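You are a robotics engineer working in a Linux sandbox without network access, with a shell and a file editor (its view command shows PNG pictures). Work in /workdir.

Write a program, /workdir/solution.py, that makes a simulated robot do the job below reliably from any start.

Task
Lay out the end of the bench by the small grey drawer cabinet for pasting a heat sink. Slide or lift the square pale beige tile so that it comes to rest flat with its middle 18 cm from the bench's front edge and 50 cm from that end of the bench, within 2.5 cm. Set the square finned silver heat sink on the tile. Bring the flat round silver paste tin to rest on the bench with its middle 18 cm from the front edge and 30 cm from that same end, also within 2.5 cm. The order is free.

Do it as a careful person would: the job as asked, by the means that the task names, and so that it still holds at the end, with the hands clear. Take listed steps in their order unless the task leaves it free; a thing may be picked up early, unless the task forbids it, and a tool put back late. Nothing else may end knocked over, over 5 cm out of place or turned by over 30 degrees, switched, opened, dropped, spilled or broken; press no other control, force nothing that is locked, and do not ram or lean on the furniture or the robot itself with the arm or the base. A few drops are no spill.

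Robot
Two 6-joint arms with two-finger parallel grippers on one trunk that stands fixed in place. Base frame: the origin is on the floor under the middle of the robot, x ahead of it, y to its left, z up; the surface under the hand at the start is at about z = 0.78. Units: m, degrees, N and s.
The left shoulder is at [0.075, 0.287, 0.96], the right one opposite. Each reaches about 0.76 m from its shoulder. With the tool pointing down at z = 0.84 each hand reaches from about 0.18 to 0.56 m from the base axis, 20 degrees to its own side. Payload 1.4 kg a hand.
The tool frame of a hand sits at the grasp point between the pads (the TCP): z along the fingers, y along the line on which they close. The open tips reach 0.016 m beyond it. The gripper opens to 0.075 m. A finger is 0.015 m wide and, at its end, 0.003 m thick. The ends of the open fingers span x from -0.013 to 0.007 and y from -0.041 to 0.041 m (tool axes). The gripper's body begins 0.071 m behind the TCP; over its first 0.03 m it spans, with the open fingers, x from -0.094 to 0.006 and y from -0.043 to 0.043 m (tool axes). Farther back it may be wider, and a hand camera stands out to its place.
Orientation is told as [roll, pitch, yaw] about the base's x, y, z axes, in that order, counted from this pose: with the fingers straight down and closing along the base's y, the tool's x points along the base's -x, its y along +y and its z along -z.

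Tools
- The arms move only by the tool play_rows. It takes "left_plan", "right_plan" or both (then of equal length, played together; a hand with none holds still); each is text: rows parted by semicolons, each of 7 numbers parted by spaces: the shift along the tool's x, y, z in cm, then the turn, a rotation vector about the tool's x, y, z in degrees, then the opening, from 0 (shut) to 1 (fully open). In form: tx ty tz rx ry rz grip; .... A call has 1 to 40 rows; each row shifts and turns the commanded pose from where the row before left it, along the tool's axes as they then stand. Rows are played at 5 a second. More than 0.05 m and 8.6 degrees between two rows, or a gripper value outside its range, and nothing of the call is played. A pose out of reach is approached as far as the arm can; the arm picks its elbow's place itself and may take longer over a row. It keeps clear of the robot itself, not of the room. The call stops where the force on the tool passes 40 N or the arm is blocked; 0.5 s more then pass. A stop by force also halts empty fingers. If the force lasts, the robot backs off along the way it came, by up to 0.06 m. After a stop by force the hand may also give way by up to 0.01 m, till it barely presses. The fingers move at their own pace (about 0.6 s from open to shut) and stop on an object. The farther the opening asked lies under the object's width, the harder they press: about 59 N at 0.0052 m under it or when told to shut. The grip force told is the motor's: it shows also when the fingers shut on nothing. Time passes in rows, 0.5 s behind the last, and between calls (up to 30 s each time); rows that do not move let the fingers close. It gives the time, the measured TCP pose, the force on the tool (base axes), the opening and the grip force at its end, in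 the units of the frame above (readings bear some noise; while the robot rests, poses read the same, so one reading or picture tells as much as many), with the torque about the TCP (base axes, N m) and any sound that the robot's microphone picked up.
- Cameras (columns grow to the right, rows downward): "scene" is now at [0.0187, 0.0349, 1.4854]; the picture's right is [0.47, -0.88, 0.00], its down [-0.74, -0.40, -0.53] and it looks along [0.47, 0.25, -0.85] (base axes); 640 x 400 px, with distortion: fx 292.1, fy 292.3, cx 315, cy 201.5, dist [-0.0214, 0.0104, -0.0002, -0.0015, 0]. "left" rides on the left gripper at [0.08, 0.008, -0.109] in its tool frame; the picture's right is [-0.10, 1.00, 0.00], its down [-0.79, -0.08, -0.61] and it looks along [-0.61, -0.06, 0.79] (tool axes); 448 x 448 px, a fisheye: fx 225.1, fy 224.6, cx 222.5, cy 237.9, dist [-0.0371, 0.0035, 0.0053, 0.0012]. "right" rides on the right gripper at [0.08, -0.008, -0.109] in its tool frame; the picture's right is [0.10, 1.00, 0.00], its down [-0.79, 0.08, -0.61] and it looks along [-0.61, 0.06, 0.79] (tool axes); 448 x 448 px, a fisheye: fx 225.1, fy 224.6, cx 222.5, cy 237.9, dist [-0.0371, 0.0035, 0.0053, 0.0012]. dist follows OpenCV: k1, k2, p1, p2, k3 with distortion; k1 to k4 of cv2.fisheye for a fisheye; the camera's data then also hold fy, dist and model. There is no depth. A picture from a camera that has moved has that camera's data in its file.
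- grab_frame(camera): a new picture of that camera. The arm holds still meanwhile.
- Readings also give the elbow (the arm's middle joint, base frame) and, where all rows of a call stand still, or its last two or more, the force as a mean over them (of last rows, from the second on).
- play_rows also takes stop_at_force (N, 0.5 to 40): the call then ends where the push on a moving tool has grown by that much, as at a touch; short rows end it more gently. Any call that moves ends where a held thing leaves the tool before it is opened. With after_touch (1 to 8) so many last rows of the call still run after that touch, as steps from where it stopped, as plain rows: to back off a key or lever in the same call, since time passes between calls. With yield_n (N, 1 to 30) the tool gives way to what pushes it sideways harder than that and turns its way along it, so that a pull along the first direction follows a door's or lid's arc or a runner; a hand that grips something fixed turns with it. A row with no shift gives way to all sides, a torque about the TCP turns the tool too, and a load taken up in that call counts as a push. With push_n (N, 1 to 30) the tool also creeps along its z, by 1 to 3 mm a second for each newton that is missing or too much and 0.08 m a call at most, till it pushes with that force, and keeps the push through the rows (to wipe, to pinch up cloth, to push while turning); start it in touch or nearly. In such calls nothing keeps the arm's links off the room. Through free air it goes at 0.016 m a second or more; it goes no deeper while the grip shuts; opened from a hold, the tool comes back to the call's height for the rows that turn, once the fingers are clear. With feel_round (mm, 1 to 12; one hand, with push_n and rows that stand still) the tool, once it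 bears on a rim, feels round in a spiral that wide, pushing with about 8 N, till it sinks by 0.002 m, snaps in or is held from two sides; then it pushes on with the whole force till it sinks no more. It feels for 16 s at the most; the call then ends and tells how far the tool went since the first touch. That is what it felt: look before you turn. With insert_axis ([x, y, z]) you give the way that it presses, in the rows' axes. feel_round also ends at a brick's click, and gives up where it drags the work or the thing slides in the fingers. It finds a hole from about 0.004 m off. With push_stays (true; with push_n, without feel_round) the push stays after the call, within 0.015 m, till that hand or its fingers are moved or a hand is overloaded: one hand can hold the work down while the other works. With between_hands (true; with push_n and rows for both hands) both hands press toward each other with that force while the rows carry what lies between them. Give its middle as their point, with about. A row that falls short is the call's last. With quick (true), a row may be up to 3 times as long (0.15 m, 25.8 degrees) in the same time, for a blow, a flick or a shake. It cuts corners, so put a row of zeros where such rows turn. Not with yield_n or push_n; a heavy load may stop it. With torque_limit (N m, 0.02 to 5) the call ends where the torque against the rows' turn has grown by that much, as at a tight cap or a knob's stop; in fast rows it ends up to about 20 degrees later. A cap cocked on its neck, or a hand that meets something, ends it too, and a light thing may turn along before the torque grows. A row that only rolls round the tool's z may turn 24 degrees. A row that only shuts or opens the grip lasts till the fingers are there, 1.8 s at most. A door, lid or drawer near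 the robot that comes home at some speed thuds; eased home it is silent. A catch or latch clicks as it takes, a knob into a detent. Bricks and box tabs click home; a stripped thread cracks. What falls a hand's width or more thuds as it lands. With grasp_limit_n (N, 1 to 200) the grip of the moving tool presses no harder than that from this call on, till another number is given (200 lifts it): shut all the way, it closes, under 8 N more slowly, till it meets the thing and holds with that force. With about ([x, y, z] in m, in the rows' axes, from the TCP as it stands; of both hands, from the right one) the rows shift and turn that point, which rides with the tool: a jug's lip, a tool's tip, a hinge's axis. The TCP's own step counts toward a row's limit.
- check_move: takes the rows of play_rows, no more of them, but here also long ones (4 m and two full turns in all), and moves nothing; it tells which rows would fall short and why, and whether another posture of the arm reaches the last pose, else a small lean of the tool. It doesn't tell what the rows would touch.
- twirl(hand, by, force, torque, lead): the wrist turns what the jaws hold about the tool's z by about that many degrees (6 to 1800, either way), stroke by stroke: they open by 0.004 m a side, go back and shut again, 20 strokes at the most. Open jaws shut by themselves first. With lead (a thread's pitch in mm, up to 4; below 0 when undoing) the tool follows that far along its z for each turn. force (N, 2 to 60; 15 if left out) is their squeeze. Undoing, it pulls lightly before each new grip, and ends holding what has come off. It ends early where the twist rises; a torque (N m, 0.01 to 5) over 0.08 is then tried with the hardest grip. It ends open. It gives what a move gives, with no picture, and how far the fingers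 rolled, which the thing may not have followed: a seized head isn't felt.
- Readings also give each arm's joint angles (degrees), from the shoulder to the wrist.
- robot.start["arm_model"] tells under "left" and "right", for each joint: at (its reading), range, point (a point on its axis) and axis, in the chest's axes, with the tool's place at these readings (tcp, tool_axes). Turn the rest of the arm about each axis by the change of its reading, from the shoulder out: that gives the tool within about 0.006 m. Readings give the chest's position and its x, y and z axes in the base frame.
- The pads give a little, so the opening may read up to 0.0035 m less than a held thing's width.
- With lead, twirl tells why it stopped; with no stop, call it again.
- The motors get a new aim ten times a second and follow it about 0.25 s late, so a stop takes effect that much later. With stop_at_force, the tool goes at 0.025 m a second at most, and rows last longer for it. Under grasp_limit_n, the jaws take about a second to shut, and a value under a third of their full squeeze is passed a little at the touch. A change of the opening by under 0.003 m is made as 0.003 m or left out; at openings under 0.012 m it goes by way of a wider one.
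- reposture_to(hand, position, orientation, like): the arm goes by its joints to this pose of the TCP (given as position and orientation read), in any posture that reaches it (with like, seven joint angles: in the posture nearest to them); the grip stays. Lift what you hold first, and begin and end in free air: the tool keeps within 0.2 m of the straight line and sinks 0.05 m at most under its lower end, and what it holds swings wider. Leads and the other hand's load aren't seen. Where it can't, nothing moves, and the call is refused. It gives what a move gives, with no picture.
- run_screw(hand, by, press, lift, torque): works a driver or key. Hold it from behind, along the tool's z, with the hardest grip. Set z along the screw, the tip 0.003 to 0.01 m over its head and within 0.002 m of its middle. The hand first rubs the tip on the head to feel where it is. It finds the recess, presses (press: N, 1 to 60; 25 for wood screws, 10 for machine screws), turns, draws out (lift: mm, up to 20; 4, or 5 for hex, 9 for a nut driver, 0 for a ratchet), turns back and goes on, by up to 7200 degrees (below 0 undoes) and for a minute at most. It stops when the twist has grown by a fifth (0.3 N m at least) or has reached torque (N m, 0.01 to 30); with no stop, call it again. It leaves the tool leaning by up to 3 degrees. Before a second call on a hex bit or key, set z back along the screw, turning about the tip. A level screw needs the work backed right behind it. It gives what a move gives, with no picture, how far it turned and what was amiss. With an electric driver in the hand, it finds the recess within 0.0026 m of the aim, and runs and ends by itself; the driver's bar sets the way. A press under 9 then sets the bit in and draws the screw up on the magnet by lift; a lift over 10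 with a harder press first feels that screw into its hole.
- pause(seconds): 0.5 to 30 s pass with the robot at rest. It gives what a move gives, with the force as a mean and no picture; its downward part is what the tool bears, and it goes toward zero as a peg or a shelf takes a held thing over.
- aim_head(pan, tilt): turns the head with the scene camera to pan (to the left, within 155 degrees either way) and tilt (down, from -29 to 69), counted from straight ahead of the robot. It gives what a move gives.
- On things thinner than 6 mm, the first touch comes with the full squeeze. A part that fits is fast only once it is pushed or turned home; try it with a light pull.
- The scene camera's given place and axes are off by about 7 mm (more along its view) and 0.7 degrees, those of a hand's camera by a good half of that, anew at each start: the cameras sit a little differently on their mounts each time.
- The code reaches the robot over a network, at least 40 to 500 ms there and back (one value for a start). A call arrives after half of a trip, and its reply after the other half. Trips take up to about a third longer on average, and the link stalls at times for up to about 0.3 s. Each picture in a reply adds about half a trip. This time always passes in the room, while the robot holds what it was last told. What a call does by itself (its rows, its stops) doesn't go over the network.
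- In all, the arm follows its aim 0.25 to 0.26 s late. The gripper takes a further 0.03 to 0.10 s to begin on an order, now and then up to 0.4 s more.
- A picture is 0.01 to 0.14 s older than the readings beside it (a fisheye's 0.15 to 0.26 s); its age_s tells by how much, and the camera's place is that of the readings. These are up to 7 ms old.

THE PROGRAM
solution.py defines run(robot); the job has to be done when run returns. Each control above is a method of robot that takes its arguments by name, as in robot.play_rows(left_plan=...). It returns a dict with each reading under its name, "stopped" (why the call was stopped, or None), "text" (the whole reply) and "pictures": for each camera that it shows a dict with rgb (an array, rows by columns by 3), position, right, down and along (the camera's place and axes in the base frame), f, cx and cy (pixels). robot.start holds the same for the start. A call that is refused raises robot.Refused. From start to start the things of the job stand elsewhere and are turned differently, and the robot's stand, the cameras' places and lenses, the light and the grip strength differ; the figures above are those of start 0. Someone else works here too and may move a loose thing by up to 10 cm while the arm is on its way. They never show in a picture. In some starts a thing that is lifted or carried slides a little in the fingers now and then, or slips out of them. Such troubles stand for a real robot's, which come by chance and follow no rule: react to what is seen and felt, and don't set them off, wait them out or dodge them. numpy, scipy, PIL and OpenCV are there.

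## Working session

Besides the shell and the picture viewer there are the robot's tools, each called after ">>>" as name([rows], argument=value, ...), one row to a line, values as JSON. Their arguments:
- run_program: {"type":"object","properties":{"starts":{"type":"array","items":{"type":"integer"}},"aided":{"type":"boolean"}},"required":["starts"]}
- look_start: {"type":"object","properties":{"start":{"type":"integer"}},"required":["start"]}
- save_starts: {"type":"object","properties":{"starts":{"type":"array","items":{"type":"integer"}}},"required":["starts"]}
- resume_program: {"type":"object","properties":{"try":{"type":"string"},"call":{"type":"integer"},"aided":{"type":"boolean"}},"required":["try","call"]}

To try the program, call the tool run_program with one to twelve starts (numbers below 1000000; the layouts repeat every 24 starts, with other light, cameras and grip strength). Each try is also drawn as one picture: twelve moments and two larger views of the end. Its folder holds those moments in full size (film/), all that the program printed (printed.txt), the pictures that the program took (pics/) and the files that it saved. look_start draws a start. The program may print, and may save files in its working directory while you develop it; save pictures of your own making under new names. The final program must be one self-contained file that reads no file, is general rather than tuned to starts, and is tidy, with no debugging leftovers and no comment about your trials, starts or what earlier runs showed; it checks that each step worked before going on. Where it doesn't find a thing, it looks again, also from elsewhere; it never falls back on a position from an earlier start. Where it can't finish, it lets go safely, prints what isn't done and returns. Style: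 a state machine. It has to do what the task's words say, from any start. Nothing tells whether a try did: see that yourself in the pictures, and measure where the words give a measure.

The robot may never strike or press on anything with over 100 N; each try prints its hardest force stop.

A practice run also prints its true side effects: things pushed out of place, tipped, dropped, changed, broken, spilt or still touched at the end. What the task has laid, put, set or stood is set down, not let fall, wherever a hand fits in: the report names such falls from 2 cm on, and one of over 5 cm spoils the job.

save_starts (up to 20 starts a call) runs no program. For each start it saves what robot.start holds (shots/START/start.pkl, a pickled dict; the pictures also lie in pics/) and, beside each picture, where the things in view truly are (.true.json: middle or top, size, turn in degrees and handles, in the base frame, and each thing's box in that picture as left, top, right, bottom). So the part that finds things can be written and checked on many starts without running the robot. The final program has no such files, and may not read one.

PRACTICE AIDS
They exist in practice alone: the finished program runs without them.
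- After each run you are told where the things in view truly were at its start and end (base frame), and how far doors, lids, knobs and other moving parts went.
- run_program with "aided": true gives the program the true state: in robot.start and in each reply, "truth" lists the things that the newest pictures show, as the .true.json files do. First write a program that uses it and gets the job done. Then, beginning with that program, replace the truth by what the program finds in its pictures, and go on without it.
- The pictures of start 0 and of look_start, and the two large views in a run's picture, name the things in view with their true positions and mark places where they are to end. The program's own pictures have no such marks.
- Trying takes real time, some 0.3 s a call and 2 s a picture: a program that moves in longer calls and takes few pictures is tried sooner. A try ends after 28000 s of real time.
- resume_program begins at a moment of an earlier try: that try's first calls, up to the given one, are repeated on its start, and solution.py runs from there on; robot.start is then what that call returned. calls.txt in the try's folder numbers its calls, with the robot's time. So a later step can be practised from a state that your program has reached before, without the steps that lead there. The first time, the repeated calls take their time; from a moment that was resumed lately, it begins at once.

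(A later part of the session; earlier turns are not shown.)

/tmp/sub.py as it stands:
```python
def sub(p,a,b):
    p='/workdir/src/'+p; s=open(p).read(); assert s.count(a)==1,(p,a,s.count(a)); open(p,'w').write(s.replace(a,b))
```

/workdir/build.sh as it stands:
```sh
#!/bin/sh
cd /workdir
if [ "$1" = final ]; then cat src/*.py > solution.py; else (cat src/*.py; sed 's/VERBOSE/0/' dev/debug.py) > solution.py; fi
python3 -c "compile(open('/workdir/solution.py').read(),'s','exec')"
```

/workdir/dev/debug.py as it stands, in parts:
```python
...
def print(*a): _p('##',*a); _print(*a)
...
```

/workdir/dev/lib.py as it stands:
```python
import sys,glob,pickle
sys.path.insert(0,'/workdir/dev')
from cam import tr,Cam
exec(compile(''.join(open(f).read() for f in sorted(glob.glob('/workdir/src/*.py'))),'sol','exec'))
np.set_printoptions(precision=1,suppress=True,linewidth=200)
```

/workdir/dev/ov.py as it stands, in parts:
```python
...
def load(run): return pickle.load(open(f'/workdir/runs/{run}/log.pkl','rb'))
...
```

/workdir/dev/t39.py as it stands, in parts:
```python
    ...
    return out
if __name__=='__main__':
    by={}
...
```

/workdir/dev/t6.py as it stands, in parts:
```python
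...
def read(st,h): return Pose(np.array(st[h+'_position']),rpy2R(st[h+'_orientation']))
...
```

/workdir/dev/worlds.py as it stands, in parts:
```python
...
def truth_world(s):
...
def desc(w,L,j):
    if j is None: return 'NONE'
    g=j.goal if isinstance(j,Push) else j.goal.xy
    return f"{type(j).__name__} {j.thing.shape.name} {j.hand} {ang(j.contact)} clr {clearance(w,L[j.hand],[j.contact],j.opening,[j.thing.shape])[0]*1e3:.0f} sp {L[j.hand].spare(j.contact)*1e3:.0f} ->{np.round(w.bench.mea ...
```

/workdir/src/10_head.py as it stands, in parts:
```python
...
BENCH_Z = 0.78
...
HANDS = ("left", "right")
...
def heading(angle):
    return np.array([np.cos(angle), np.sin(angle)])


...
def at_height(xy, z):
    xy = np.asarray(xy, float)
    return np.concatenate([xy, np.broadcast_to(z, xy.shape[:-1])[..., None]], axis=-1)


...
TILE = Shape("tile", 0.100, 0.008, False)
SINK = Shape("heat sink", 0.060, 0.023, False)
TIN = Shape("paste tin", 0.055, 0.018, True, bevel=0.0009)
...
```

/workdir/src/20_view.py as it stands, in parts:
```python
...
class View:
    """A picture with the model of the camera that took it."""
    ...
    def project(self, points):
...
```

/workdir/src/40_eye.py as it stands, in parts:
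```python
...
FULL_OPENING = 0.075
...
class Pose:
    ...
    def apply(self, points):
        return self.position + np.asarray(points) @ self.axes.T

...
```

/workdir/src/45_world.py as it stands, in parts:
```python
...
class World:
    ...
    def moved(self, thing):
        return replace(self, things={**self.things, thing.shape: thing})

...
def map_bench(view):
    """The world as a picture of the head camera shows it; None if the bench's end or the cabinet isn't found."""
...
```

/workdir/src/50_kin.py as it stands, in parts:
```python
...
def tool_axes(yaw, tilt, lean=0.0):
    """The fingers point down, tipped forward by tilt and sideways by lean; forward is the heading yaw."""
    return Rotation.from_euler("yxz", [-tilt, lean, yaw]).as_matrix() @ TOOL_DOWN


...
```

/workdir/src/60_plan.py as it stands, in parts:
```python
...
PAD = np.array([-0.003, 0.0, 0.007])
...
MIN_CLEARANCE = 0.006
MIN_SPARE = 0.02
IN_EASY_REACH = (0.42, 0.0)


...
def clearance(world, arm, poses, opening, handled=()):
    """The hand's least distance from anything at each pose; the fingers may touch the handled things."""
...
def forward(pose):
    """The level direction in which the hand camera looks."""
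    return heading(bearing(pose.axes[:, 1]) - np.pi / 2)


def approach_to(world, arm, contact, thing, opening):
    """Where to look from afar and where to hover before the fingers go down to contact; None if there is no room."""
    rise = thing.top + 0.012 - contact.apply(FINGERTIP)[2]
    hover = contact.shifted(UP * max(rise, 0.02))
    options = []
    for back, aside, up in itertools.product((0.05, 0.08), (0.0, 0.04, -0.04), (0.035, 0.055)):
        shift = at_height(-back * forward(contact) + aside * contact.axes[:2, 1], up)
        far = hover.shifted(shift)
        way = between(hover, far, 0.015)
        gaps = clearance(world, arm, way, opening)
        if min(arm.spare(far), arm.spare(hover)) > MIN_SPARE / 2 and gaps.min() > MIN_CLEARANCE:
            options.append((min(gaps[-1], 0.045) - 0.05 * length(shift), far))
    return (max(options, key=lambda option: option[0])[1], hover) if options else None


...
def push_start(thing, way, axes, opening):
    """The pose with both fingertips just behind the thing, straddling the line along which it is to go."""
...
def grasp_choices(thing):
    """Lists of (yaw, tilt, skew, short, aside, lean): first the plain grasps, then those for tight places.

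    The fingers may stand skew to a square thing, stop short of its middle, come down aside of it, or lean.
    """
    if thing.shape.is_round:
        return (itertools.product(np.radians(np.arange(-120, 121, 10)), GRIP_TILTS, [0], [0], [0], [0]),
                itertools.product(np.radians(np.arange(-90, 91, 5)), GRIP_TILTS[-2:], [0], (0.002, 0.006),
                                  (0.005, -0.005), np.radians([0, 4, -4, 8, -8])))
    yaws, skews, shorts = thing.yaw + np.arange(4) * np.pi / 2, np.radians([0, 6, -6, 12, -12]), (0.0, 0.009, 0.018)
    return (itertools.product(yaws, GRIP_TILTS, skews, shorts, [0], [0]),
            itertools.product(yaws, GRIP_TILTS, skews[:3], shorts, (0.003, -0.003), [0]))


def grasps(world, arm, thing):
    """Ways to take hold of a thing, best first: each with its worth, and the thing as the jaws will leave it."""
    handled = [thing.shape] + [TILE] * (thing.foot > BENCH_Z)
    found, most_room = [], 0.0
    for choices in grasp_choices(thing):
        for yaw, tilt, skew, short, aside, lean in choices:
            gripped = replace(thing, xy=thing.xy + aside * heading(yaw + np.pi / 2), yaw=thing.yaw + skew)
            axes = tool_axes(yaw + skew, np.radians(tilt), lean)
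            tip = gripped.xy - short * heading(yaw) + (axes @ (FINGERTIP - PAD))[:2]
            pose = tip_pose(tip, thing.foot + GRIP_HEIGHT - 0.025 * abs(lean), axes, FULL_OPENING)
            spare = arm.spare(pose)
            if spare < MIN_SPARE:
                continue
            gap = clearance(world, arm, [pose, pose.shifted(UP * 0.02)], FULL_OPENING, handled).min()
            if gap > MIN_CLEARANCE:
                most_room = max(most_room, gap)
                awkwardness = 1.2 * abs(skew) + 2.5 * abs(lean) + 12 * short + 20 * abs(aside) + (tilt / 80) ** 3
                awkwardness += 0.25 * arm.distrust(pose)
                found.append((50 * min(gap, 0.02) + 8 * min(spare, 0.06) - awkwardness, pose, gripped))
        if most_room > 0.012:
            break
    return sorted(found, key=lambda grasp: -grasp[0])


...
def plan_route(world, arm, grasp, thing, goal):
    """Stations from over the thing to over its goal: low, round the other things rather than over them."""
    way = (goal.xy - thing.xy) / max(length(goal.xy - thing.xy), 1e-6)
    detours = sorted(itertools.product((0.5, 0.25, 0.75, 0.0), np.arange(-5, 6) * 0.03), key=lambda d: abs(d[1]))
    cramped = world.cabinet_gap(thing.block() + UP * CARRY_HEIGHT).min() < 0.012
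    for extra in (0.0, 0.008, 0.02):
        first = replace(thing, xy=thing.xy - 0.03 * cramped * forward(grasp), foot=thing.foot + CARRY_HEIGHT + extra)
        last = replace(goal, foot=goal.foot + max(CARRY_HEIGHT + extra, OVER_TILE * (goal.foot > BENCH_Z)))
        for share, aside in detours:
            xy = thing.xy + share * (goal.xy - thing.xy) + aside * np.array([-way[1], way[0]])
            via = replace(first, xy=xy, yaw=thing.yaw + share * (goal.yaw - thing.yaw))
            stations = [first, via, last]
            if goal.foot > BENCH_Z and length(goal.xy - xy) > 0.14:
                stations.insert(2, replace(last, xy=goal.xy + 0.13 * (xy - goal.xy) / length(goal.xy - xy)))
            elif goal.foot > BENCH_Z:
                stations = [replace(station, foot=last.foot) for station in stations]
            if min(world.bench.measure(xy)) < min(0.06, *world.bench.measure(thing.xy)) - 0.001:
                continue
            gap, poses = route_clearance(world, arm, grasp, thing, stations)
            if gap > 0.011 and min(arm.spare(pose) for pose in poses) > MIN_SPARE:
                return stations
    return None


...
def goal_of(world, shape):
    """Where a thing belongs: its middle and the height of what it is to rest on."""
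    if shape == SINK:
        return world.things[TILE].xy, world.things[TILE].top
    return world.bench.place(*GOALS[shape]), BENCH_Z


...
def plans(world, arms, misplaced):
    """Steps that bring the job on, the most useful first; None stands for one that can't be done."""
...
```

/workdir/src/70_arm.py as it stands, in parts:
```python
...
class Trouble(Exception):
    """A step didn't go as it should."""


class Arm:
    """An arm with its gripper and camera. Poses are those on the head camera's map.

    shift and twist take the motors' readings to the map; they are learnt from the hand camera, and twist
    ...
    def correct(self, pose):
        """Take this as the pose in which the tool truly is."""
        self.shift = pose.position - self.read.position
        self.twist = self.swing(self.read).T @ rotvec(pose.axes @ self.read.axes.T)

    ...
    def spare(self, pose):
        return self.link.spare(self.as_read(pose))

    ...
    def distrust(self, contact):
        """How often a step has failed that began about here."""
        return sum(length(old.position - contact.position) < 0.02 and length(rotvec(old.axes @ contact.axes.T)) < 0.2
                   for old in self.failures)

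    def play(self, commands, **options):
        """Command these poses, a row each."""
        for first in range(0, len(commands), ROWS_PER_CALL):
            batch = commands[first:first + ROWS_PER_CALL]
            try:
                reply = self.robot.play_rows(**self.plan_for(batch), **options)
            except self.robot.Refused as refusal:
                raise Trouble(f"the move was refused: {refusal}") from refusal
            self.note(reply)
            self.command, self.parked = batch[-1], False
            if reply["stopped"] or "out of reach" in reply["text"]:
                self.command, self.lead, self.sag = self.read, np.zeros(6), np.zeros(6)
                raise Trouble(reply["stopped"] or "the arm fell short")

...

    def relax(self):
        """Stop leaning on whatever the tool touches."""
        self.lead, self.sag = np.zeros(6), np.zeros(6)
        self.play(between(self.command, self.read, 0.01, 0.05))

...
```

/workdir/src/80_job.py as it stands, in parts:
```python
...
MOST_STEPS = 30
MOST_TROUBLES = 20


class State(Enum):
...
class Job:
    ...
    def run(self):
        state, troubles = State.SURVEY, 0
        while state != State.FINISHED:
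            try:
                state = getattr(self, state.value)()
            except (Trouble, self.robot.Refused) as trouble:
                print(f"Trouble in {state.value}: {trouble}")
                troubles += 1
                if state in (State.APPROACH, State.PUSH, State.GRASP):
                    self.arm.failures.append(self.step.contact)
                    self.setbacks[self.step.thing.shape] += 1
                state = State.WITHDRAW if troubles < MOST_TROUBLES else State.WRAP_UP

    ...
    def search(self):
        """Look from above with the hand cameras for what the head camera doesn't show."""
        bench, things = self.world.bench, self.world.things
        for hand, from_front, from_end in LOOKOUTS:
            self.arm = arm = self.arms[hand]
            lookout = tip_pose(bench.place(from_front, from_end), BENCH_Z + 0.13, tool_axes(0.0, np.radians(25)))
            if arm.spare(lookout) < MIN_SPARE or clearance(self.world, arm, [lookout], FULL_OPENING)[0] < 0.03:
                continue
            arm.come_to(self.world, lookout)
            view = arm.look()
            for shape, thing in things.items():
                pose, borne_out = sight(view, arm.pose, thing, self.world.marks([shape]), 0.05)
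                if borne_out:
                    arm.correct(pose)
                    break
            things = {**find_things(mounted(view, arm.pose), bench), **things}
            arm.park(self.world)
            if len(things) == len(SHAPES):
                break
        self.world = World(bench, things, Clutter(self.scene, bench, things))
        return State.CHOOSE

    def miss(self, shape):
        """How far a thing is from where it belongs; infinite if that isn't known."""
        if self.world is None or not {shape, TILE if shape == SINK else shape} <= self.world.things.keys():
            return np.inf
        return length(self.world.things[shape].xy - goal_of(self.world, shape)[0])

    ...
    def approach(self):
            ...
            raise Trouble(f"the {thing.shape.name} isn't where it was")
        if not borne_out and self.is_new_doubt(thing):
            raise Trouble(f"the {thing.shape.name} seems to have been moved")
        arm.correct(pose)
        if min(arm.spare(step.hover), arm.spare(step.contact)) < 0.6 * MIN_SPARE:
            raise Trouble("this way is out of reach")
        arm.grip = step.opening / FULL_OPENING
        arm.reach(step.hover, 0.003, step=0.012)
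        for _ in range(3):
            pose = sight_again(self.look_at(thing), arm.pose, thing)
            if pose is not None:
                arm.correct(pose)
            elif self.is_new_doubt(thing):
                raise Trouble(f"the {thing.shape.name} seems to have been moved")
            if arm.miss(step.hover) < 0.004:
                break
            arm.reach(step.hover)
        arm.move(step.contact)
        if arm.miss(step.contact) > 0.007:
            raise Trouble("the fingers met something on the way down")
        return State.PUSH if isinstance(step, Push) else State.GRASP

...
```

>>> run_program(starts=[48], aided=true)

```text
start 48: the program ran to its end; ended at 45 s after 22 calls; force stops 0; side effects: none; picture: runs/029_start48/film.png
truly, at the start (base frame, m): ceramic tile middle [0.49, -0.008, 0.784], turned -57.0 degrees; repair bench middle [0.934, -1.06, 0.39], turned 180.0 degrees; spare heat sink middle [0.527, 0.193, 0.791], turned 118.0 degrees; thermal paste tin middle [0.622, 0.111, 0.789], turned 130.0 degrees; second left small parts cabinet drawer middle [0.655, 0.22, 0.955], slid to 0.0 (shut 0.0, open 0.125); top left small parts cabinet drawer middle [0.655, 0.22, 1.028], slid to 0.0 (shut 0.0, open 0.125); bottom left small parts cabinet drawer middle [0.655, 0.22, 0.809], slid to 0.0 (shut 0.0, open 0.125); job card middle [0.625, -0.11, 0.78], turned -99.0 degrees
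truly, at the end (base frame, m): ceramic tile middle [0.49, -0.008, 0.784], turned -57.0 degrees; repair bench middle [0.934, -1.06, 0.39], turned 180.0 degrees; spare heat sink middle [0.527, 0.193, 0.791], turned 118.0 degrees; thermal paste tin middle [0.622, 0.111, 0.789], turned 130.0 degrees
truly, parts that move: second left small parts cabinet drawer slides from 0 (shut) to 125 (open) mm: 0 at the start, 0 to 0 on the way, 0 at the end; top left small parts cabinet drawer slides from 0 (shut) to 125 (open) mm: 0 at the start, 0 to 0 on the way, 0 at the end; bottom left small parts cabinet drawer slides from 0 (shut) to 125 (open) mm: 0 at the start, 0 to 0 on the way, 0 at the end; third left small parts cabinet drawer slides from 0 (shut) to 125 (open) mm: 0 at the start, 0 to 0 on the way, 0 at the end; bottom second small parts cabinet drawer slides from 0 (shut) to 125 (open) mm: 0 at the start, 0 to 0 on the way, 0 at the end; third second small parts cabinet drawer slides from 0 (shut) to 125 (open) mm: 0 at the start, 0 to 0 on the way, 0 at the end; second second small parts cabinet drawer slides from 0 (shut) to 125 (open) mm: 0 at the start, 0 to 0 on the way, 0 at the end
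sp 30 [552.0 7.5 830.0] err [-1.2 -0.2 0.2] elbow cmd -38.6 read -39.1 52.6 [-5.4, 5.6, -0.5]
sp 30 [552.0 7.5 830.0] err [1.5 -0.8 0.9] elbow cmd -39.6 read -39.1 52.7 [1.6, -1.0, 1.5]
sp 20 [560.8 2.0 830.0] err [-1.5 0.2 -1.5] elbow cmd -31.6 read -32.9 46.6 [-6.3, 5.5, -0.5]
sp 20 [560.8 2.0 830.0] err [-0.2 -0.8 -0.3] elbow cmd -31.0 read -31.6 45.4 [-6.2, 5.6, 0.0]
sp 12 [567.8 -2.4 830.0] err [-0.3 -0.6 0.3] elbow cmd -24.0 read -24.6 38.0 [-6.1, 6.0, -0.2]
sp 12 [567.8 -2.4 830.0] err [-0.3 0.7 -3.0] elbow cmd -24.9 read -25.3 38.9 [1.3, -0.8, 0.9]
sp 8 [571.4 -4.6 830.0] err [0.1 0.4 2.0] elbow cmd -19.1 read -19.6 33.5 [-6.5, 5.1, 0.3]
sp 8 [571.4 -4.6 830.0] err [0.2 -1.9 0.7] elbow cmd -20.4 read -20.0 33.7 [0.9, -0.9, 0.7]
sp 4 [574.9 -6.8 830.0] err [-0.1 0.2 0.5] elbow cmd -13.7 read -14.7 28.3 [-3.5, 2.9, 0.9]
sp 4 [574.9 -6.8 830.0] err [-1.1 -0.1 0.3] elbow cmd -13.4 read -14.7 27.9 [-4.5, 4.4, 0.2]
sp 2 [576.6 -7.9 830.0] err [-0.2 1.4 -0.6] elbow cmd -9.0 read -11.8 25.2 [-5.5, 4.4, 2.3]
sp 2 [576.6 -7.9 830.0] err [-0.3 0.0 -0.7] elbow cmd -7.8 read -9.9 22.5 [-3.7, 2.5, 0.3]
sp 8 [571.4 -4.6 830.0] err [-2.3 0.9 -10.2] elbow cmd -18.8 read -20.7 34.2 [-3.9, 4.6, -2.2]
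sp 8 [571.4 -4.6 830.0] err [3.3 -0.6 7.1] elbow cmd -17.6 read -18.3 32.0 [5.1, -6.6, -0.5]
sp 4 [574.9 -6.8 830.0] err [-0.4 -1.4 5.2] elbow cmd -13.0 read -15.6 28.9 [-5.6, 4.6, -0.2]
sp 4 [574.9 -6.8 830.0] err [0.3 1.4 0.6] elbow cmd -12.1 read -12.9 26.0 [-4.5, 5.1, 0.4]
```

```bash
cd /workdir && python3 - <<'E'
import re,glob,numpy as np
rows=[]
for f in sorted(glob.glob('runs/0[12]*_start*/debug.txt')):
    if int(f[5:8])<16: continue
    L=open(f).read().splitlines()
    for i,l in enumerate(L):
        if l.startswith('  plan'): plan=l
        if l.startswith('GRASP'):
            m=re.match(r'  move (\w+) t \S+ to (\[.*?\]) err \[(.*?)\]',L[i-1])
            e=np.array([float(x) for x in m[3].split()]); rows.append((f.split('/')[1],plan[7:50],e,np.linalg.norm(e)))
E=np.array([r[3] for r in rows]); print(len(E),np.percentile(E,[50,75,90,100]))
for r in rows:
    if r[3]>3.5: print(*r)
E
python3 - <<'E'
exec(open('/tmp/sub.py').read())
sub('60_plan.py','MIN_SPARE = 0.02\n','MIN_SPARE = 0.02\nLEAST_SPARE = 0.01\n')
sub('60_plan.py','arm.spare(hover)) > MIN_SPARE / 2 and','arm.spare(hover)) > 0.8 * LEAST_SPARE and')
sub('60_plan.py','''            if spare < MIN_SPARE:
                continue
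''','''            if spare < LEAST_SPARE:
                continue
''')
sub('60_plan.py','most_room = max(most_room, gap)','most_room = max(most_room, gap * (spare > MIN_SPARE))')
sub('60_plan.py','awkwardness += 0.25 * arm.distrust(pose)','awkwardness += 0.25 * arm.distrust(pose) + 20 * max(MIN_SPARE - spare, 0.0)')
sub('60_plan.py','''    cramped = world''','''    spare = min(MIN_SPARE, arm.spare(grasp) - 0.003)
    cramped = world''')
sub('60_plan.py','for pose in poses) > MIN_SPARE:\n                return stations','for pose in poses) > spare:\n                return stations')
sub('70_arm.py','''    """A step didn't go as it should."""
''','''    """A step didn't go as it should."""


class Bump(Trouble):
    """The hand has met something that it should have passed."""
''')
sub('70_arm.py','''                raise Trouble(reply["stopped"] or "the arm fell short")''','''                raise Bump(reply["stopped"]) if reply["stopped"] else Trouble("the arm fell short")''')
E
grep -h -o "Trouble in [a-z_]*: .*" runs/*/printed.txt | sed 's/[0-9.]\+/N/g' | cut -c1-150 | sort | uniq -c | sort -rn | head -30
```

```text
76 [1.1725865  1.55322183 1.84766224 3.69052842]
017_start38 Carry paste tin left yaw -90 tilt 20 lean 0 [-0.7  2.3 -2.8] 3.690528417449187
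     35 Trouble in approach: the fingers met something on the way down
     13 Trouble in approach: the heat sink isn't where it was
     11 Trouble in approach: the tile seems to have been moved
      8 Trouble in push: the tile doesn't follow the fingers
      8 Trouble in approach: the heat sink seems to have been moved
      6 Trouble in grasp: the fingers didn't close on the heat sink
      4 Trouble in carry: stopped in row N (left hand): the held thing left the tool; the commanded pose is now the measured one
      4 Trouble in approach: stopped in row N (left hand): the force on the tool passed its limit at N N (the readings are from after the stop); the commanded
      3 Trouble in carry: the heat sink has slid in the fingers
      3 Trouble in carry: stopped in row N (right hand): the held thing left the tool; the commanded pose is now the measured one
      2 Trouble in approach: the paste tin seems to have been moved
      1 Trouble in push: lost sight of the tile
      1 Trouble in grasp: the fingers didn't close on the paste tin
      1 Trouble in grasp: stopped in row N (left hand): the held thing left the tool; the commanded pose is now the measured one
      1 Trouble in approach: this way is out of reach
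      1 Trouble in approach: the tile isn't where it was
```

```bash
cd /workdir && python3 - <<'E'
exec(open('/tmp/sub.py').read())
sub('70_arm.py','''                raise Bump(reply["stopped"]) if reply["stopped"] else Trouble("the arm fell short")''',
'''                cause = reply["stopped"] or "the arm fell short"
                raise Bump(cause) if "force" in cause or "blocked" in cause else Trouble(cause)''')
sub('70_arm.py','''    def relax(self):''','''    def confirm(self, pose):
        """Make sure that nothing has kept the tool from this pose."""
        if self.miss(pose) > 0.007:
            raise Bump("the hand met something on its way")

    def relax(self):''')
sub('80_job.py','MOST_TROUBLES = 20\n','MOST_TROUBLES = 20\nMOST_BUMPS = 6\n')
sub('80_job.py','state, troubles = State.SURVEY, 0','state, troubles, bumps = State.SURVEY, 0, 0')
sub('80_job.py','''                troubles += 1
''','''                troubles += 1
                bumps += isinstance(trouble, Bump)
''')
sub('80_job.py','if troubles < MOST_TROUBLES else','if troubles < MOST_TROUBLES and bumps < MOST_BUMPS else')
sub('80_job.py','''        arm.correct(pose)
        if min(arm.spare(step.hover), arm.spare(step.contact)) < 0.6 * MIN_SPARE:
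''','''        planned_spare = min(arm.spare(step.contact), MIN_SPARE)
        arm.correct(pose)
        if min(arm.spare(step.hover), arm.spare(step.contact)) < 0.5 * planned_spare:
''')
sub('80_job.py','''        for _ in range(3):
            pose = sight_again''','''        for _ in range(3):
            arm.confirm(step.hover)
            pose = sight_again''')
sub('80_job.py','''        if arm.miss(step.contact) > 0.007:
            raise Trouble("the fingers met something on the way down")
''','''        arm.confirm(step.contact)
''')
E
cd dev && cat > t41.py <<'E'
from worlds import *
import multiprocessing as mp
def one(a):
    s,k=a; w,L=truth_world(s); rng=np.random.default_rng(k*100+s)
    w=w.moved(replace(w.things[TILE],xy=goal_of(w,TILE)[0])); w=w.moved(replace(w.things[SINK],xy=goal_of(w,SINK)[0],foot=goal_of(w,SINK)[1]))
    d=rng.normal(size=2)*0.007; t=w.things[TIN]
    w.bench=replace(w.bench,corner=w.bench.corner+d,cabinet=(0.313+rng.normal()*.002,0.165+rng.normal()*.003)); t=replace(t,xy=t.xy+d+rng.normal(size=2)*.001); w=w.moved(t)
    L['left'].twist=np.radians(rng.normal(size=3)*2)
    j=next(filter(None,plans(w,L,[TIN])),None)
    if j is None: return '%d NONE d%s cab%s'%(s,d*1e3,np.array(w.bench.cabinet)*1e3)
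    off=(t.xy-j.contact.apply(PAD)[:2])
    return '%d d%s %s short %.0f'%(s,d*1e3,desc(w,L,j),off@forward(j.contact)*1e3)
if __name__=='__main__':
    with mp.Pool() as p: print('\n'.join(p.map(one,[(0,k) for k in range(12)]+[(s,k) for s in (9,17) for k in range(5)],1)))
E
time python3 t41.py
```

```text
0 d[ 0.9 -0.9] Carry paste tin left yaw 50 tilt 48 lean -8 clr 13 sp 23 ->[0.18, 0.3] h13 short 6
0 d[-8.1  2. ] Carry paste tin left yaw 50 tilt 48 lean -4 clr 13 sp 25 ->[0.18, 0.3] h13 short 6
0 d[ 2.2 -3. ] Carry paste tin left yaw 45 tilt 48 lean -8 clr 6 sp 16 ->[0.18, 0.3] h13 short 6
0 d[-2.  -6.6] Carry paste tin left yaw 45 tilt 48 lean -8 clr 9 sp 29 ->[0.18, 0.3] h13 short 6
0 d[ -6.1 -14.3] Carry paste tin right yaw 50 tilt 48 lean -4 clr 15 sp 15 ->[0.18, 0.3] h13 short 6
0 NONE d[ 4.9 -6.1] cab[312.4 166.9]
0 d[-2.9 -0.6] Carry paste tin left yaw 55 tilt 48 lean -8 clr 16 sp 26 ->[0.18, 0.3] h13 short 6
0 d[-0.1 -0.5] Carry paste tin left yaw 50 tilt 48 lean -8 clr 12 sp 28 ->[0.18, 0.3] h13 short 6
0 d[6.1 1.2] Carry paste tin left yaw 50 tilt 48 lean -8 clr 12 sp 21 ->[0.18, 0.3] h13 short 6
0 d[-0.4 -7.4] Carry paste tin left yaw 45 tilt 48 lean -8 clr 9 sp 27 ->[0.18, 0.3] h13 short 6
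0 d[-2.2 -3.4] Carry paste tin left yaw 45 tilt 48 lean -8 clr 11 sp 30 ->[0.18, 0.3] h13 short 6
0 d[-3.6  6.2] Carry paste tin left yaw 50 tilt 48 lean -8 clr 15 sp 27 ->[0.18, 0.3] h13 short 6
9 d[-5.6  1.7] Carry paste tin right yaw 40 tilt 48 lean 0 clr 14 sp 24 ->[0.18, 0.3] h13 short 0
9 d[5.8 7.8] Carry paste tin left yaw 30 tilt 48 lean 0 clr 14 sp 45 ->[0.18, 0.3] h13 short 2
9 d[-2.2 -2.5] Carry paste tin right yaw 40 tilt 48 lean 0 clr 14 sp 26 ->[0.18, 0.3] h13 short 0
9 d[-10.8   7.6] Carry paste tin left yaw 40 tilt 44 lean 0 clr 16 sp 23 ->[0.18, 0.3] h13 short 0
9 d[-3.9 -5.1] Carry paste tin right yaw 40 tilt 48 lean 0 clr 14 sp 27 ->[0.18, 0.3] h13 short 0
17 d[7.7 2.4] Carry paste tin left yaw 30 tilt 44 lean 0 clr 20 sp 13 ->[0.18, 0.3] h13 short 0
17 d[-0.   6.4] Carry paste tin left yaw 20 tilt 48 lean 0 clr 14 sp 57 ->[0.18, 0.3] h13 short 0
17 d[-7.7 -4.5] Carry paste tin left yaw 20 tilt 48 lean 0 clr 13 sp 64 ->[0.18, 0.3] h13 short 0
17 d[-5.6 -4.1] Carry paste tin left yaw 30 tilt 44 lean 0 clr 21 sp 17 ->[0.18, 0.3] h13 short 0
17 d[ 4.5 -8.2] Carry paste tin left yaw 30 tilt 44 lean 0 clr 22 sp 24 ->[0.18, 0.3] h13 short 0
real	0m15.989s
user	0m30.771s
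sys	0m0.511s
```

```bash
cd /workdir && python3 - <<'E'
exec(open('/tmp/sub.py').read())
sub('60_plan.py','''GRIP_TILTS[-2:], [0], (0.002, 0.006),
                                  (0.005, -0.005), np.radians([0, 4, -4, 8, -8])))''','''GRIP_TILTS[-2:], [0], (0.002, 0.006, 0.009),
                                  (0.005, -0.005), np.radians([0, 4, -4, 8, -8])))''')
sub('60_plan.py','''                awkwardness = 1.2 * abs(skew) + 2.5 * abs(lean) + 12 * short + 20 * abs(aside) + (tilt / 80) ** 3
''','''                awkwardness = 1.2 * abs(skew) + 2.5 * abs(lean) + 20 * abs(aside) + (tilt / 80) ** 3
                awkwardness += (short / 0.015) ** 2 if thing.shape.is_round else 12 * short
''')
E
cd dev; python3 t41.py | head -12; time python3 t18.py 0 120 5; cd ..; ./build.sh
```

```text
0 d[ 0.9 -0.9] Carry paste tin left yaw 50 tilt 48 lean -8 clr 13 sp 23 ->[0.18, 0.3] h13 short 6
0 d[-8.1  2. ] Carry paste tin left yaw 50 tilt 48 lean -4 clr 11 sp 24 ->[0.18, 0.3] h13 short 2
0 d[ 2.2 -3. ] Carry paste tin left yaw 45 tilt 48 lean -8 clr 6 sp 16 ->[0.18, 0.3] h13 short 6
0 d[-2.  -6.6] Carry paste tin left yaw 45 tilt 48 lean -8 clr 9 sp 29 ->[0.18, 0.3] h13 short 6
0 d[ -6.1 -14.3] Carry paste tin right yaw 50 tilt 48 lean -4 clr 15 sp 15 ->[0.18, 0.3] h13 short 6
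0 d[ 4.9 -6.1] Carry paste tin left yaw 45 tilt 48 lean -8 clr 9 sp 23 ->[0.18, 0.3] h13 short 9
0 d[-2.9 -0.6] Carry paste tin left yaw 55 tilt 48 lean -8 clr 16 sp 26 ->[0.18, 0.3] h13 short 6
0 d[-0.1 -0.5] Carry paste tin left yaw 50 tilt 48 lean -8 clr 9 sp 28 ->[0.18, 0.3] h13 short 2
0 d[6.1 1.2] Carry paste tin left yaw 50 tilt 48 lean -8 clr 9 sp 20 ->[0.18, 0.3] h13 short 2
0 d[-0.4 -7.4] Carry paste tin left yaw 45 tilt 48 lean -8 clr 9 sp 27 ->[0.18, 0.3] h13 short 6
0 d[-2.2 -3.4] Carry paste tin left yaw 45 tilt 48 lean -8 clr 11 sp 30 ->[0.18, 0.3] h13 short 6
0 d[-3.6  6.2] Carry paste tin left yaw 50 tilt 48 lean -8 clr 15 sp 27 ->[0.18, 0.3] h13 short 6
17  P:tileR t40[0.13, 0.47] P:tileR t24 C:sinkL t44 h13[0.08, 0.32] C:sinkR t20 h28 C: tinL t44 h13 4s
25  P:tileR t8 (tile>[0.23, 0.5]) P:tileR t40 C:sinkR t35 h13 C: tinL t20 h13 2s
30  P:tileR t-0 (tile>[0.13, 0.49]) P:tileR t24 C:sinkL t44 h28 C: tinL t30 h13 1s
32  ( tin>[0.2, 0.22]) P:tileR t8 C:sinkL t44 h13[0.08, 0.32] C:sinkR t20 h28 C: tinL t30 h13 3s
33 FAIL ( tin>[0.39, 0.22]) P:tileR t8 C:sinkL t44 h13 STUCK {'tile': [0.18, 0.5], 'sink': [0.18, 0.5], ' tin': [0.39, 0.217]} 8s
35  P:tileR t8 (tile>[0.12, 0.5]) P:tileR t24 C:sinkL t44 h13 C: tinL t44 h13 1s
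40  P:tileR t16 (tile>[0.19, 0.58]) P:tileR t8 C:sinkL t44 h13 C: tinL t44 h13 1s
41  (sink>[0.22, 0.09]) P:tileR t40[0.13, 0.47] P:tileR t24 C:sinkL t35 h13[0.08, 0.32] C:sinkR t20 h28 C: tinL t44 h13 4s
45  P:tileR t32 (tile>[0.12, 0.54]) P:tileR t24 C:sinkL t44 h13 C: tinL t44 h13 1s
50  P:tileR t24 (tile>[0.26, 0.54]) C: tinL t30 h13 P:tileR t32[0.18, 0.53] P:tileR t-0 C:sinkL t44 h33 2s
55  P:tileR t24 (tile>[0.13, 0.52]) P:tileR t24 C:sinkL t44 h28 C: tinL t30 h13 1s
56  (sink>[0.22, 0.09]) P:tileR t8 C:sinkL t30 h13[0.08, 0.32] C:sinkR t20 h28 C: tinL t40 h13 3s
60  P:tileR t8 (tile>[0.18, 0.56]) P:tileR t8 C:sinkR t40 h13 C: tinL t20 h13 2s
65  P:tileR t40[0.13, 0.47] (tile>[0.09, 0.49]) P:tileR t24 C:sinkL t44 h13[0.08, 0.32] C:sinkR t20 h28 C: tinL t44 h13 3s
70  P:tileR t24 (tile>[0.2, 0.56]) P:tileR t8 C:sinkL t44 h13 C: tinL t20 h13 1s
75  P:tileR t8 (tile>[0.21, 0.45]) P:tileR t16 C:sinkL t35 h13 C: tinL t10 h13 2s
79  (tile>[0.2, 0.22]) C: tinL t30 h21[0.08, 0.14] P:tileR t32 C:sinkL t44 h13 C: tinL t20 h13 3s
80  P:tileR t8 (tile>[0.14, 0.56]) P:tileR t24 C:sinkL t44 h13[0.08, 0.32] C:sinkR t20 h28 C: tinL t40 h13 3s
85  P:tileR t24 (tile>[0.14, 0.51]) P:tileR t24 C:sinkL t44 h13 C: tinL t30 h13 1s
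89  ( tin>[0.32, 0.28]) P:tileR t40[0.13, 0.47] P:tileR t24 C:sinkL t44 h13[0.08, 0.32] C:sinkR t20 h28 C: tinL t44 h13 3s
90  P:tileR t-0 (tile>[0.18, 0.56]) P:tileR t8 C:sinkL t48 h13 C: tinL t40 h13 1s
95  P:tileR t24 (tile>[0.12, 0.48]) P:tileR t24 C:sinkL t44 h13 C: tinL t44 h13 1s
96  ( tin>[0.27, 0.25]) C: tinL t40 h21[0.08, 0.26] P:tileR t32 C:sinkL t44 h13 C: tinL t30 h13 2s
100  P:tileR t24 (tile>[0.13, 0.58]) P:tileR t24 C:sinkL t44 h13 C: tinL t20 h13 1s
104  ( tin>[0.27, 0.17]) P:tileR t8 C:sinkL t44 h13[0.08, 0.32] C:sinkR t20 h28 C: tinL t40 h13 3s
105  P:tileR t8 (tile>[0.11, 0.47]) P:tileR t24 C:sinkL t44 h13 C: tinL t44 h13 3s
108  (tile>[0.13, 0.27]) C:sinkL t30 h13[0.23, 0.14] P:tileR t16 C:sinkL t44 h13 C: tinL t20 h13 3s
110  P:tileR t16 (tile>[0.09, 0.54]) P:tileR t24 C:sinkL t44 h13 C: tinL t30 h13 1s
113  (tile>[0.23, 0.28]) P:tileL t40[0.16, 0.28] P:tileR t40 C:sinkL t44 h13[0.08, 0.32] C:sinkR t20 h28 C: tinL t44 h13 4s
115  P:tileR t32 (tile>[0.14, 0.57]) P:tileR t24 C:sinkL t44 h13 C: tinL t20 h13 1s
119 of 120
real	1m46.796s
user	3m28.721s
sys	0m2.495s
```

>>> run_program(starts=[48,57,72,65], aided=true)

```text
start 48: the program ran to its end; ended at 222 s after 132 calls; force stops 0; side effects: none; picture: runs/030_start48/film.png
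truly, at the start (base frame, m): ceramic tile middle [0.49, -0.008, 0.784], turned -57.0 degrees; repair bench middle [0.934, -1.06, 0.39], turned 180.0 degrees; spare heat sink middle [0.527, 0.193, 0.791], turned 118.0 degrees; thermal paste tin middle [0.622, 0.111, 0.789], turned 130.0 degrees; second left small parts cabinet drawer middle [0.655, 0.22, 0.955], slid to 0.0 (shut 0.0, open 0.125); top left small parts cabinet drawer middle [0.655, 0.22, 1.028], slid to 0.0 (shut 0.0, open 0.125); bottom left small parts cabinet drawer middle [0.655, 0.22, 0.809], slid to 0.0 (shut 0.0, open 0.125); job card middle [0.625, -0.11, 0.78], turned -99.0 degrees
truly, at the end (base frame, m): ceramic tile middle [0.47, -0.192, 0.784], turned -48.0 degrees; repair bench middle [0.934, -1.06, 0.39], turned 180.0 degrees; spare heat sink middle [0.471, -0.193, 0.799], turned 40.0 degrees; thermal paste tin middle [0.469, 0.003, 0.789], turned 123.0 degrees
truly, parts that move: second left small parts cabinet drawer slides from 0 (shut) to 125 (open) mm: 0 at the start, 0 to 0 on the way, 0 at the end; top left small parts cabinet drawer slides from 0 (shut) to 125 (open) mm: 0 at the start, 0 to 0 on the way, 0 at the end; bottom left small parts cabinet drawer slides from 0 (shut) to 125 (open) mm: 0 at the start, 0 to 0 on the way, 0 at the end; third left small parts cabinet drawer slides from 0 (shut) to 125 (open) mm: 0 at the start, 0 to 0 on the way, 0 at the end; third second small parts cabinet drawer slides from 0 (shut) to 125 (open) mm: 0 at the start, 0 to 0 on the way, 0 at the end; bottom second small parts cabinet drawer slides from 0 (shut) to 125 (open) mm: 0 at the start, 0 to 0 on the way, 0 at the end; second second small parts cabinet drawer slides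 from 0 (shut) to 125 (open) mm: 0 at the start, 0 to 0 on the way, 0 at the end; top second small parts cabinet drawer slides from 0 (shut) to 125 (open) mm: 0 at the start, 0 to 0 on the way, 0 at the end
Trouble in approach: the tile seems to have been moved
Trouble in approach: the heat sink isn't where it was
RESULT tile 2 tin 7 sink 1 z799 steps 6

start 57: the program ran to its end; ended at 149 s after 84 calls; force stops 0; side effects: none; picture: runs/030_start57/film.png
truly, at the start (base frame, m): ceramic tile middle [0.363, -0.003, 0.784], turned -24.0 degrees; repair bench middle [0.934, -1.06, 0.39], turned 180.0 degrees; spare heat sink middle [0.52, 0.247, 0.791], turned 145.0 degrees; thermal paste tin middle [0.606, 0.088, 0.789], turned -18.0 degrees; top left small parts cabinet drawer middle [0.655, 0.22, 1.028], slid to 0.0 (shut 0.0, open 0.125); third left small parts cabinet drawer middle [0.655, 0.22, 0.882], slid to 0.0 (shut 0.0, open 0.125); bottom left small parts cabinet drawer middle [0.655, 0.22, 0.809], slid to 0.0 (shut 0.0, open 0.125); job card middle [0.625, -0.11, 0.78], turned -99.0 degrees
truly, at the end (base frame, m): ceramic tile middle [0.467, -0.188, 0.784], turned -21.0 degrees; repair bench middle [0.934, -1.06, 0.39], turned 180.0 degrees; spare heat sink middle [0.467, -0.191, 0.799], turned 139.0 degrees; thermal paste tin middle [0.461, 0.014, 0.789], turned -17.0 degrees
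truly, parts that move: top left small parts cabinet drawer slides from 0 (shut) to 125 (open) mm: 0 at the start, 0 to 0 on the way, 0 at the end; third left small parts cabinet drawer slides from 0 (shut) to 125 (open) mm: 0 at the start, 0 to 0 on the way, 0 at the end; bottom left small parts cabinet drawer slides from 0 (shut) to 125 (open) mm: 0 at the start, 0 to 0 on the way, 0 at the end; second left small parts cabinet drawer slides from 0 (shut) to 125 (open) mm: 0 at the start, 0 to 0 on the way, 0 at the end; third second small parts cabinet drawer slides from 0 (shut) to 125 (open) mm: 0 at the start, 0 to 0 on the way, 0 at the end; bottom second small parts cabinet drawer slides from 0 (shut) to 125 (open) mm: 0 at the start, 0 to 0 on the way, 0 at the end; second second small parts cabinet drawer slides from 0 (shut) to 125 (open) mm: 0 at the start, 0 to 0 on the way, 0 at the end; top second small parts cabinet drawer slides from 0 (shut) to 125 (open) mm: 0 at the start, 0 to 0 on the way, 0 at the end
RESULT tile 4 tin 10 sink 3 z799 steps 3

start 72: the program ran to its end; ended at 286 s after 168 calls; force stops 0; side effects: none; picture: runs/030_start72/film.png
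truly, at the start (base frame, m): ceramic tile middle [0.49, -0.008, 0.784], turned -57.0 degrees; repair bench middle [0.934, -1.06, 0.39], turned -180.0 degrees; spare heat sink middle [0.527, 0.193, 0.791], turned 118.0 degrees; thermal paste tin middle [0.622, 0.111, 0.789], turned 130.0 degrees; job card middle [0.625, -0.11, 0.78], turned -99.0 degrees; top left small parts cabinet drawer middle [0.655, 0.22, 1.028], slid to 0.0 (shut 0.0, open 0.125); second left small parts cabinet drawer middle [0.655, 0.22, 0.955], slid to 0.0 (shut 0.0, open 0.125); grey block battery middle [0.605, -0.288, 0.803], turned -172.0 degrees; third left small parts cabinet drawer middle [0.655, 0.22, 0.882], slid to 0.0 (shut 0.0, open 0.125); bottom left small parts cabinet drawer middle [0.655, 0.22, 0.809], slid to 0.0 (shut 0.0, open 0.125); button board middle [0.68, -0.22, 0.786], turned -163.0 degrees
truly, at the end (base frame, m): ceramic tile middle [0.476, -0.202, 0.784], turned -47.0 degrees; repair bench middle [0.934, -1.06, 0.39], turned -180.0 degrees; spare heat sink middle [0.478, -0.204, 0.799], turned 46.0 degrees; thermal paste tin middle [0.479, 0.002, 0.789], turned 117.0 degrees
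truly, parts that move: top left small parts cabinet drawer slides from 0 (shut) to 125 (open) mm: 0 at the start, 0 to 0 on the way, 0 at the end; second left small parts cabinet drawer slides from 0 (shut) to 125 (open) mm: 0 at the start, 0 to 0 on the way, 0 at the end; third left small parts cabinet drawer slides from 0 (shut) to 125 (open) mm: 0 at the start, 0 to 0 on the way, 0 at the end; bottom left small parts cabinet drawer slides from 0 (shut) to 125 (open) mm: 0 at the start, 0 to 0 on the way, 0 at the end; third second small parts cabinet drawer slides from 0 (shut) to 125 (open) mm: 0 at the start, 0 to 0 on the way, 0 at the end; bottom second small parts cabinet drawer slides from 0 (shut) to 125 (open) mm: 0 at the start, 0 to 0 on the way, 0 at the end; second second small parts cabinet drawer slides from 0 (shut) to 125 (open) mm: 0 at the start, 0 to 0 on the way, 0 at the end; top second small parts cabinet drawer slides from 0 (shut) to 125 (open) mm: 0 at the start, 0 to 0 on the way, 0 at the end
Trouble in approach: the tile seems to have been moved
RESULT tile 13 tin 12 sink 3 z799 steps 6

start 65: the program ran to its end; ended at 28 s after 15 calls; force stops 0; side effects: none; picture: runs/030_start65/film.png
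truly, at the start (base frame, m): ceramic tile middle [0.547, -0.015, 0.784], turned -180.0 degrees; repair bench middle [0.984, -1.06, 0.39], turned 180.0 degrees; spare heat sink middle [0.591, 0.271, 0.791], turned -160.0 degrees; thermal paste tin middle [0.63, 0.111, 0.789], turned -170.0 degrees; job card middle [0.675, -0.11, 0.78], turned -99.0 degrees; second left small parts cabinet drawer middle [0.705, 0.22, 0.955], slid to 0.0 (shut 0.0, open 0.125); grey block battery middle [0.655, -0.288, 0.803], turned -172.0 degrees; top left small parts cabinet drawer middle [0.705, 0.22, 1.028], slid to 0.0 (shut 0.0, open 0.125); third left small parts cabinet drawer middle [0.705, 0.22, 0.882], slid to 0.0 (shut 0.0, open 0.125)
truly, at the end (base frame, m): ceramic tile middle [0.618, 0.022, 0.784], turned -178.0 degrees; repair bench middle [0.984, -1.06, 0.39], turned 180.0 degrees; spare heat sink middle [0.591, 0.271, 0.791], turned -160.0 degrees; thermal paste tin middle [0.63, 0.111, 0.789], turned -170.0 degrees
truly, parts that move: second left small parts cabinet drawer slides from 0 (shut) to 125 (open) mm: 0 at the start, 0 to 0 on the way, 0 at the end; top left small parts cabinet drawer slides from 0 (shut) to 125 (open) mm: 0 at the start, 0 to 0 on the way, 0 at the end; third left small parts cabinet drawer slides from 0 (shut) to 125 (open) mm: 0 at the start, 0 to 0 on the way, 0 at the end; bottom left small parts cabinet drawer slides from 0 (shut) to 125 (open) mm: 0 at the start, 0 to 0 on the way, 0 at the end; third second small parts cabinet drawer slides from 0 (shut) to 125 (open) mm: 0 at the start, 0 to 0 on the way, 0 at the end; bottom second small parts cabinet drawer slides from 0 (shut) to 125 (open) mm: 0 at the start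, 0 to 0 on the way, 0 at the end; second second small parts cabinet drawer slides from 0 (shut) to 125 (open) mm: 0 at the start, 0 to 0 on the way, 0 at the end
Trouble in approach: the tile seems to have been moved
Not done: the tile is 23.4 cm from its place
Not done: the heat sink is 25.4 cm from its place
Not done: the paste tin is 15.4 cm from its place
RESULT tile 234 tin 149 sink 250 z791 steps 2
```

```bash
cd /workdir && cut -c1-230 runs/030_start65/debug.txt | tail -14; cd dev && cat > t42.py <<'E'
from ov import *
from worlds import *
st,log=load('030_start65'); r=[r for r in log if r['cam']=='scene'][-1]; w=map_bench(View(r['pic']))
L={h:Arm(types.SimpleNamespace(start=st,check_move=lambda **k:{'text':''},Refused=KeyError),h) for h in HANDS}
t=w.things[TILE]
for course in range(-180,180,15):
    way=heading(np.radians(course)); out=[]
    for h,pulls,tilt in itertools.product(HANDS,(True,False),(24,32,40,48)):
        axes=tool_axes(np.radians(course)+np.pi*pulls,np.radians(tilt)); c=push_start(t,way,axes,FULL_OPENING); sp=L[h].spare(c)
        if sp>0.005: out.append('%s%s%d sp%.0f g%.0f'%(h[0],'<' if pulls else '>',tilt,sp*1e3,clearance(w,L[h],[c],FULL_OPENING,[TILE])[0]*1e3))
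    print(course,' | '.join(out))
im=cv2.resize(np.asarray(r['pic']['rgb'])[...,::-1],None,fx=2,fy=2); v=View(r['pic'])
for p in v.project(at_height(w.clutter.plan.xy[w.clutter.distance==0],BENCH_Z)): cv2.circle(im,tuple(np.round(p*2).astype(int).tolist()),1,(0,0,255),-1)
cv2.imwrite('/workdir/v/a.png',im[100:600,200:1100])
E
python3 t42.py
```

```text
  correct by [-1.9 -4.1 0.6] [1.1 -1.0 -0.4] shift [-1.9 -4.1 0.6] [0.6 -1.4 -0.4] tipz 59.5
  move right t 18.4 to [579.0 29.7 818.1] err [0.5 -0.2 0.8] [0.1 0.1 0.1] tipz 22.8 sag [0.1 -0.1 0.6 -0.4 0.1 -0.2] op 74.9 sp 12 F [-6.2, -3.3, 0.7]
   pic 2 right call 10 tile [618.0 22.0 784.0] y-178 t0 sink [591.0 271.0 791.0] y-160 t0 tin [630.0 111.0 789.0] y-170 t0
## Trouble in approach: the tile seems to have been moved
WITHDRAW t 18.4 call 10
  move right t 21.4 to [580.9 29.4 846.1] err [-2.3 -1.4 -9.8] [-0.4 0.7 0.0] tipz 40.2 sag [-0.0 -0.1 -1.1 0.7 -0.0 -0.0] op 74.9 sp 8 F [3.4, 1.8, -1.5]
SURVEY t 21.4 call 12
   pic 3 scene call 15 tile [618.0 22.0 784.0] y-178 t0 sink [591.0 271.0 791.0] y-160 t0 tin [630.0 111.0 789.0] y-170 t0
CHOOSE t 27.6 call 15
  world [346.2 315.3] ang -0.2 [318.0 164.0] heat sink [600.0 277.6] uw[253.9 36.9] y21 f0 m0.94 paste tin [641.8 115.9] uw[296.2 198.5] y0 f0 m1.00 tile [627.2 25.4] uw[281.9 289.0] y2 f0 m0.90
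WRAP_UP t 27.6 call 15
## Not done: the tile is 23.4 cm from its place
## Not done: the heat sink is 25.4 cm from its place
## Not done: the paste tin is 15.4 cm from its place
-180 
-165 
-150 
-135 
-120 
-105 
-90 
-75 l>40 sp20 g-25 | l>48 sp36 g-18
-60 l>32 sp27 g-10 | l>40 sp53 g-9 | l>48 sp78 g-9
-45 l>24 sp10 g5 | l>32 sp43 g5 | l>40 sp74 g5 | l>48 sp103 g5
-30 l>24 sp21 g18 | l>32 sp56 g19 | l>40 sp89 g19 | l>48 sp119 g11
-15 l>24 sp39 g47 | l>32 sp74 g50 | l>40 sp106 g33 | l>48 sp135 g11 | r>40 sp11 g33 | r>48 sp30 g11
0 l>24 sp18 g59 | l>32 sp48 g53 | l>40 sp77 g33 | l>48 sp104 g11 | r>32 sp18 g53 | r>40 sp46 g33 | r>48 sp72 g11
15 l>32 sp24 g53 | l>40 sp46 g33 | l>48 sp67 g11 | r>24 sp13 g63 | r>32 sp47 g53 | r>40 sp78 g33 | r>48 sp107 g11
30 l>48 sp5 g11 | r>32 sp36 g53 | r>40 sp69 g33 | r>48 sp100 g11
45 r>32 sp23 g53 | r>40 sp55 g33 | r>48 sp84 g11
60 r>32 sp8 g53 | r>40 sp35 g33 | r>48 sp61 g11
75 r>40 sp10 g33 | r>48 sp29 g11
90 
105 
120 
135 l<48 sp8 g11
150 l<48 sp10 g11
165 
```

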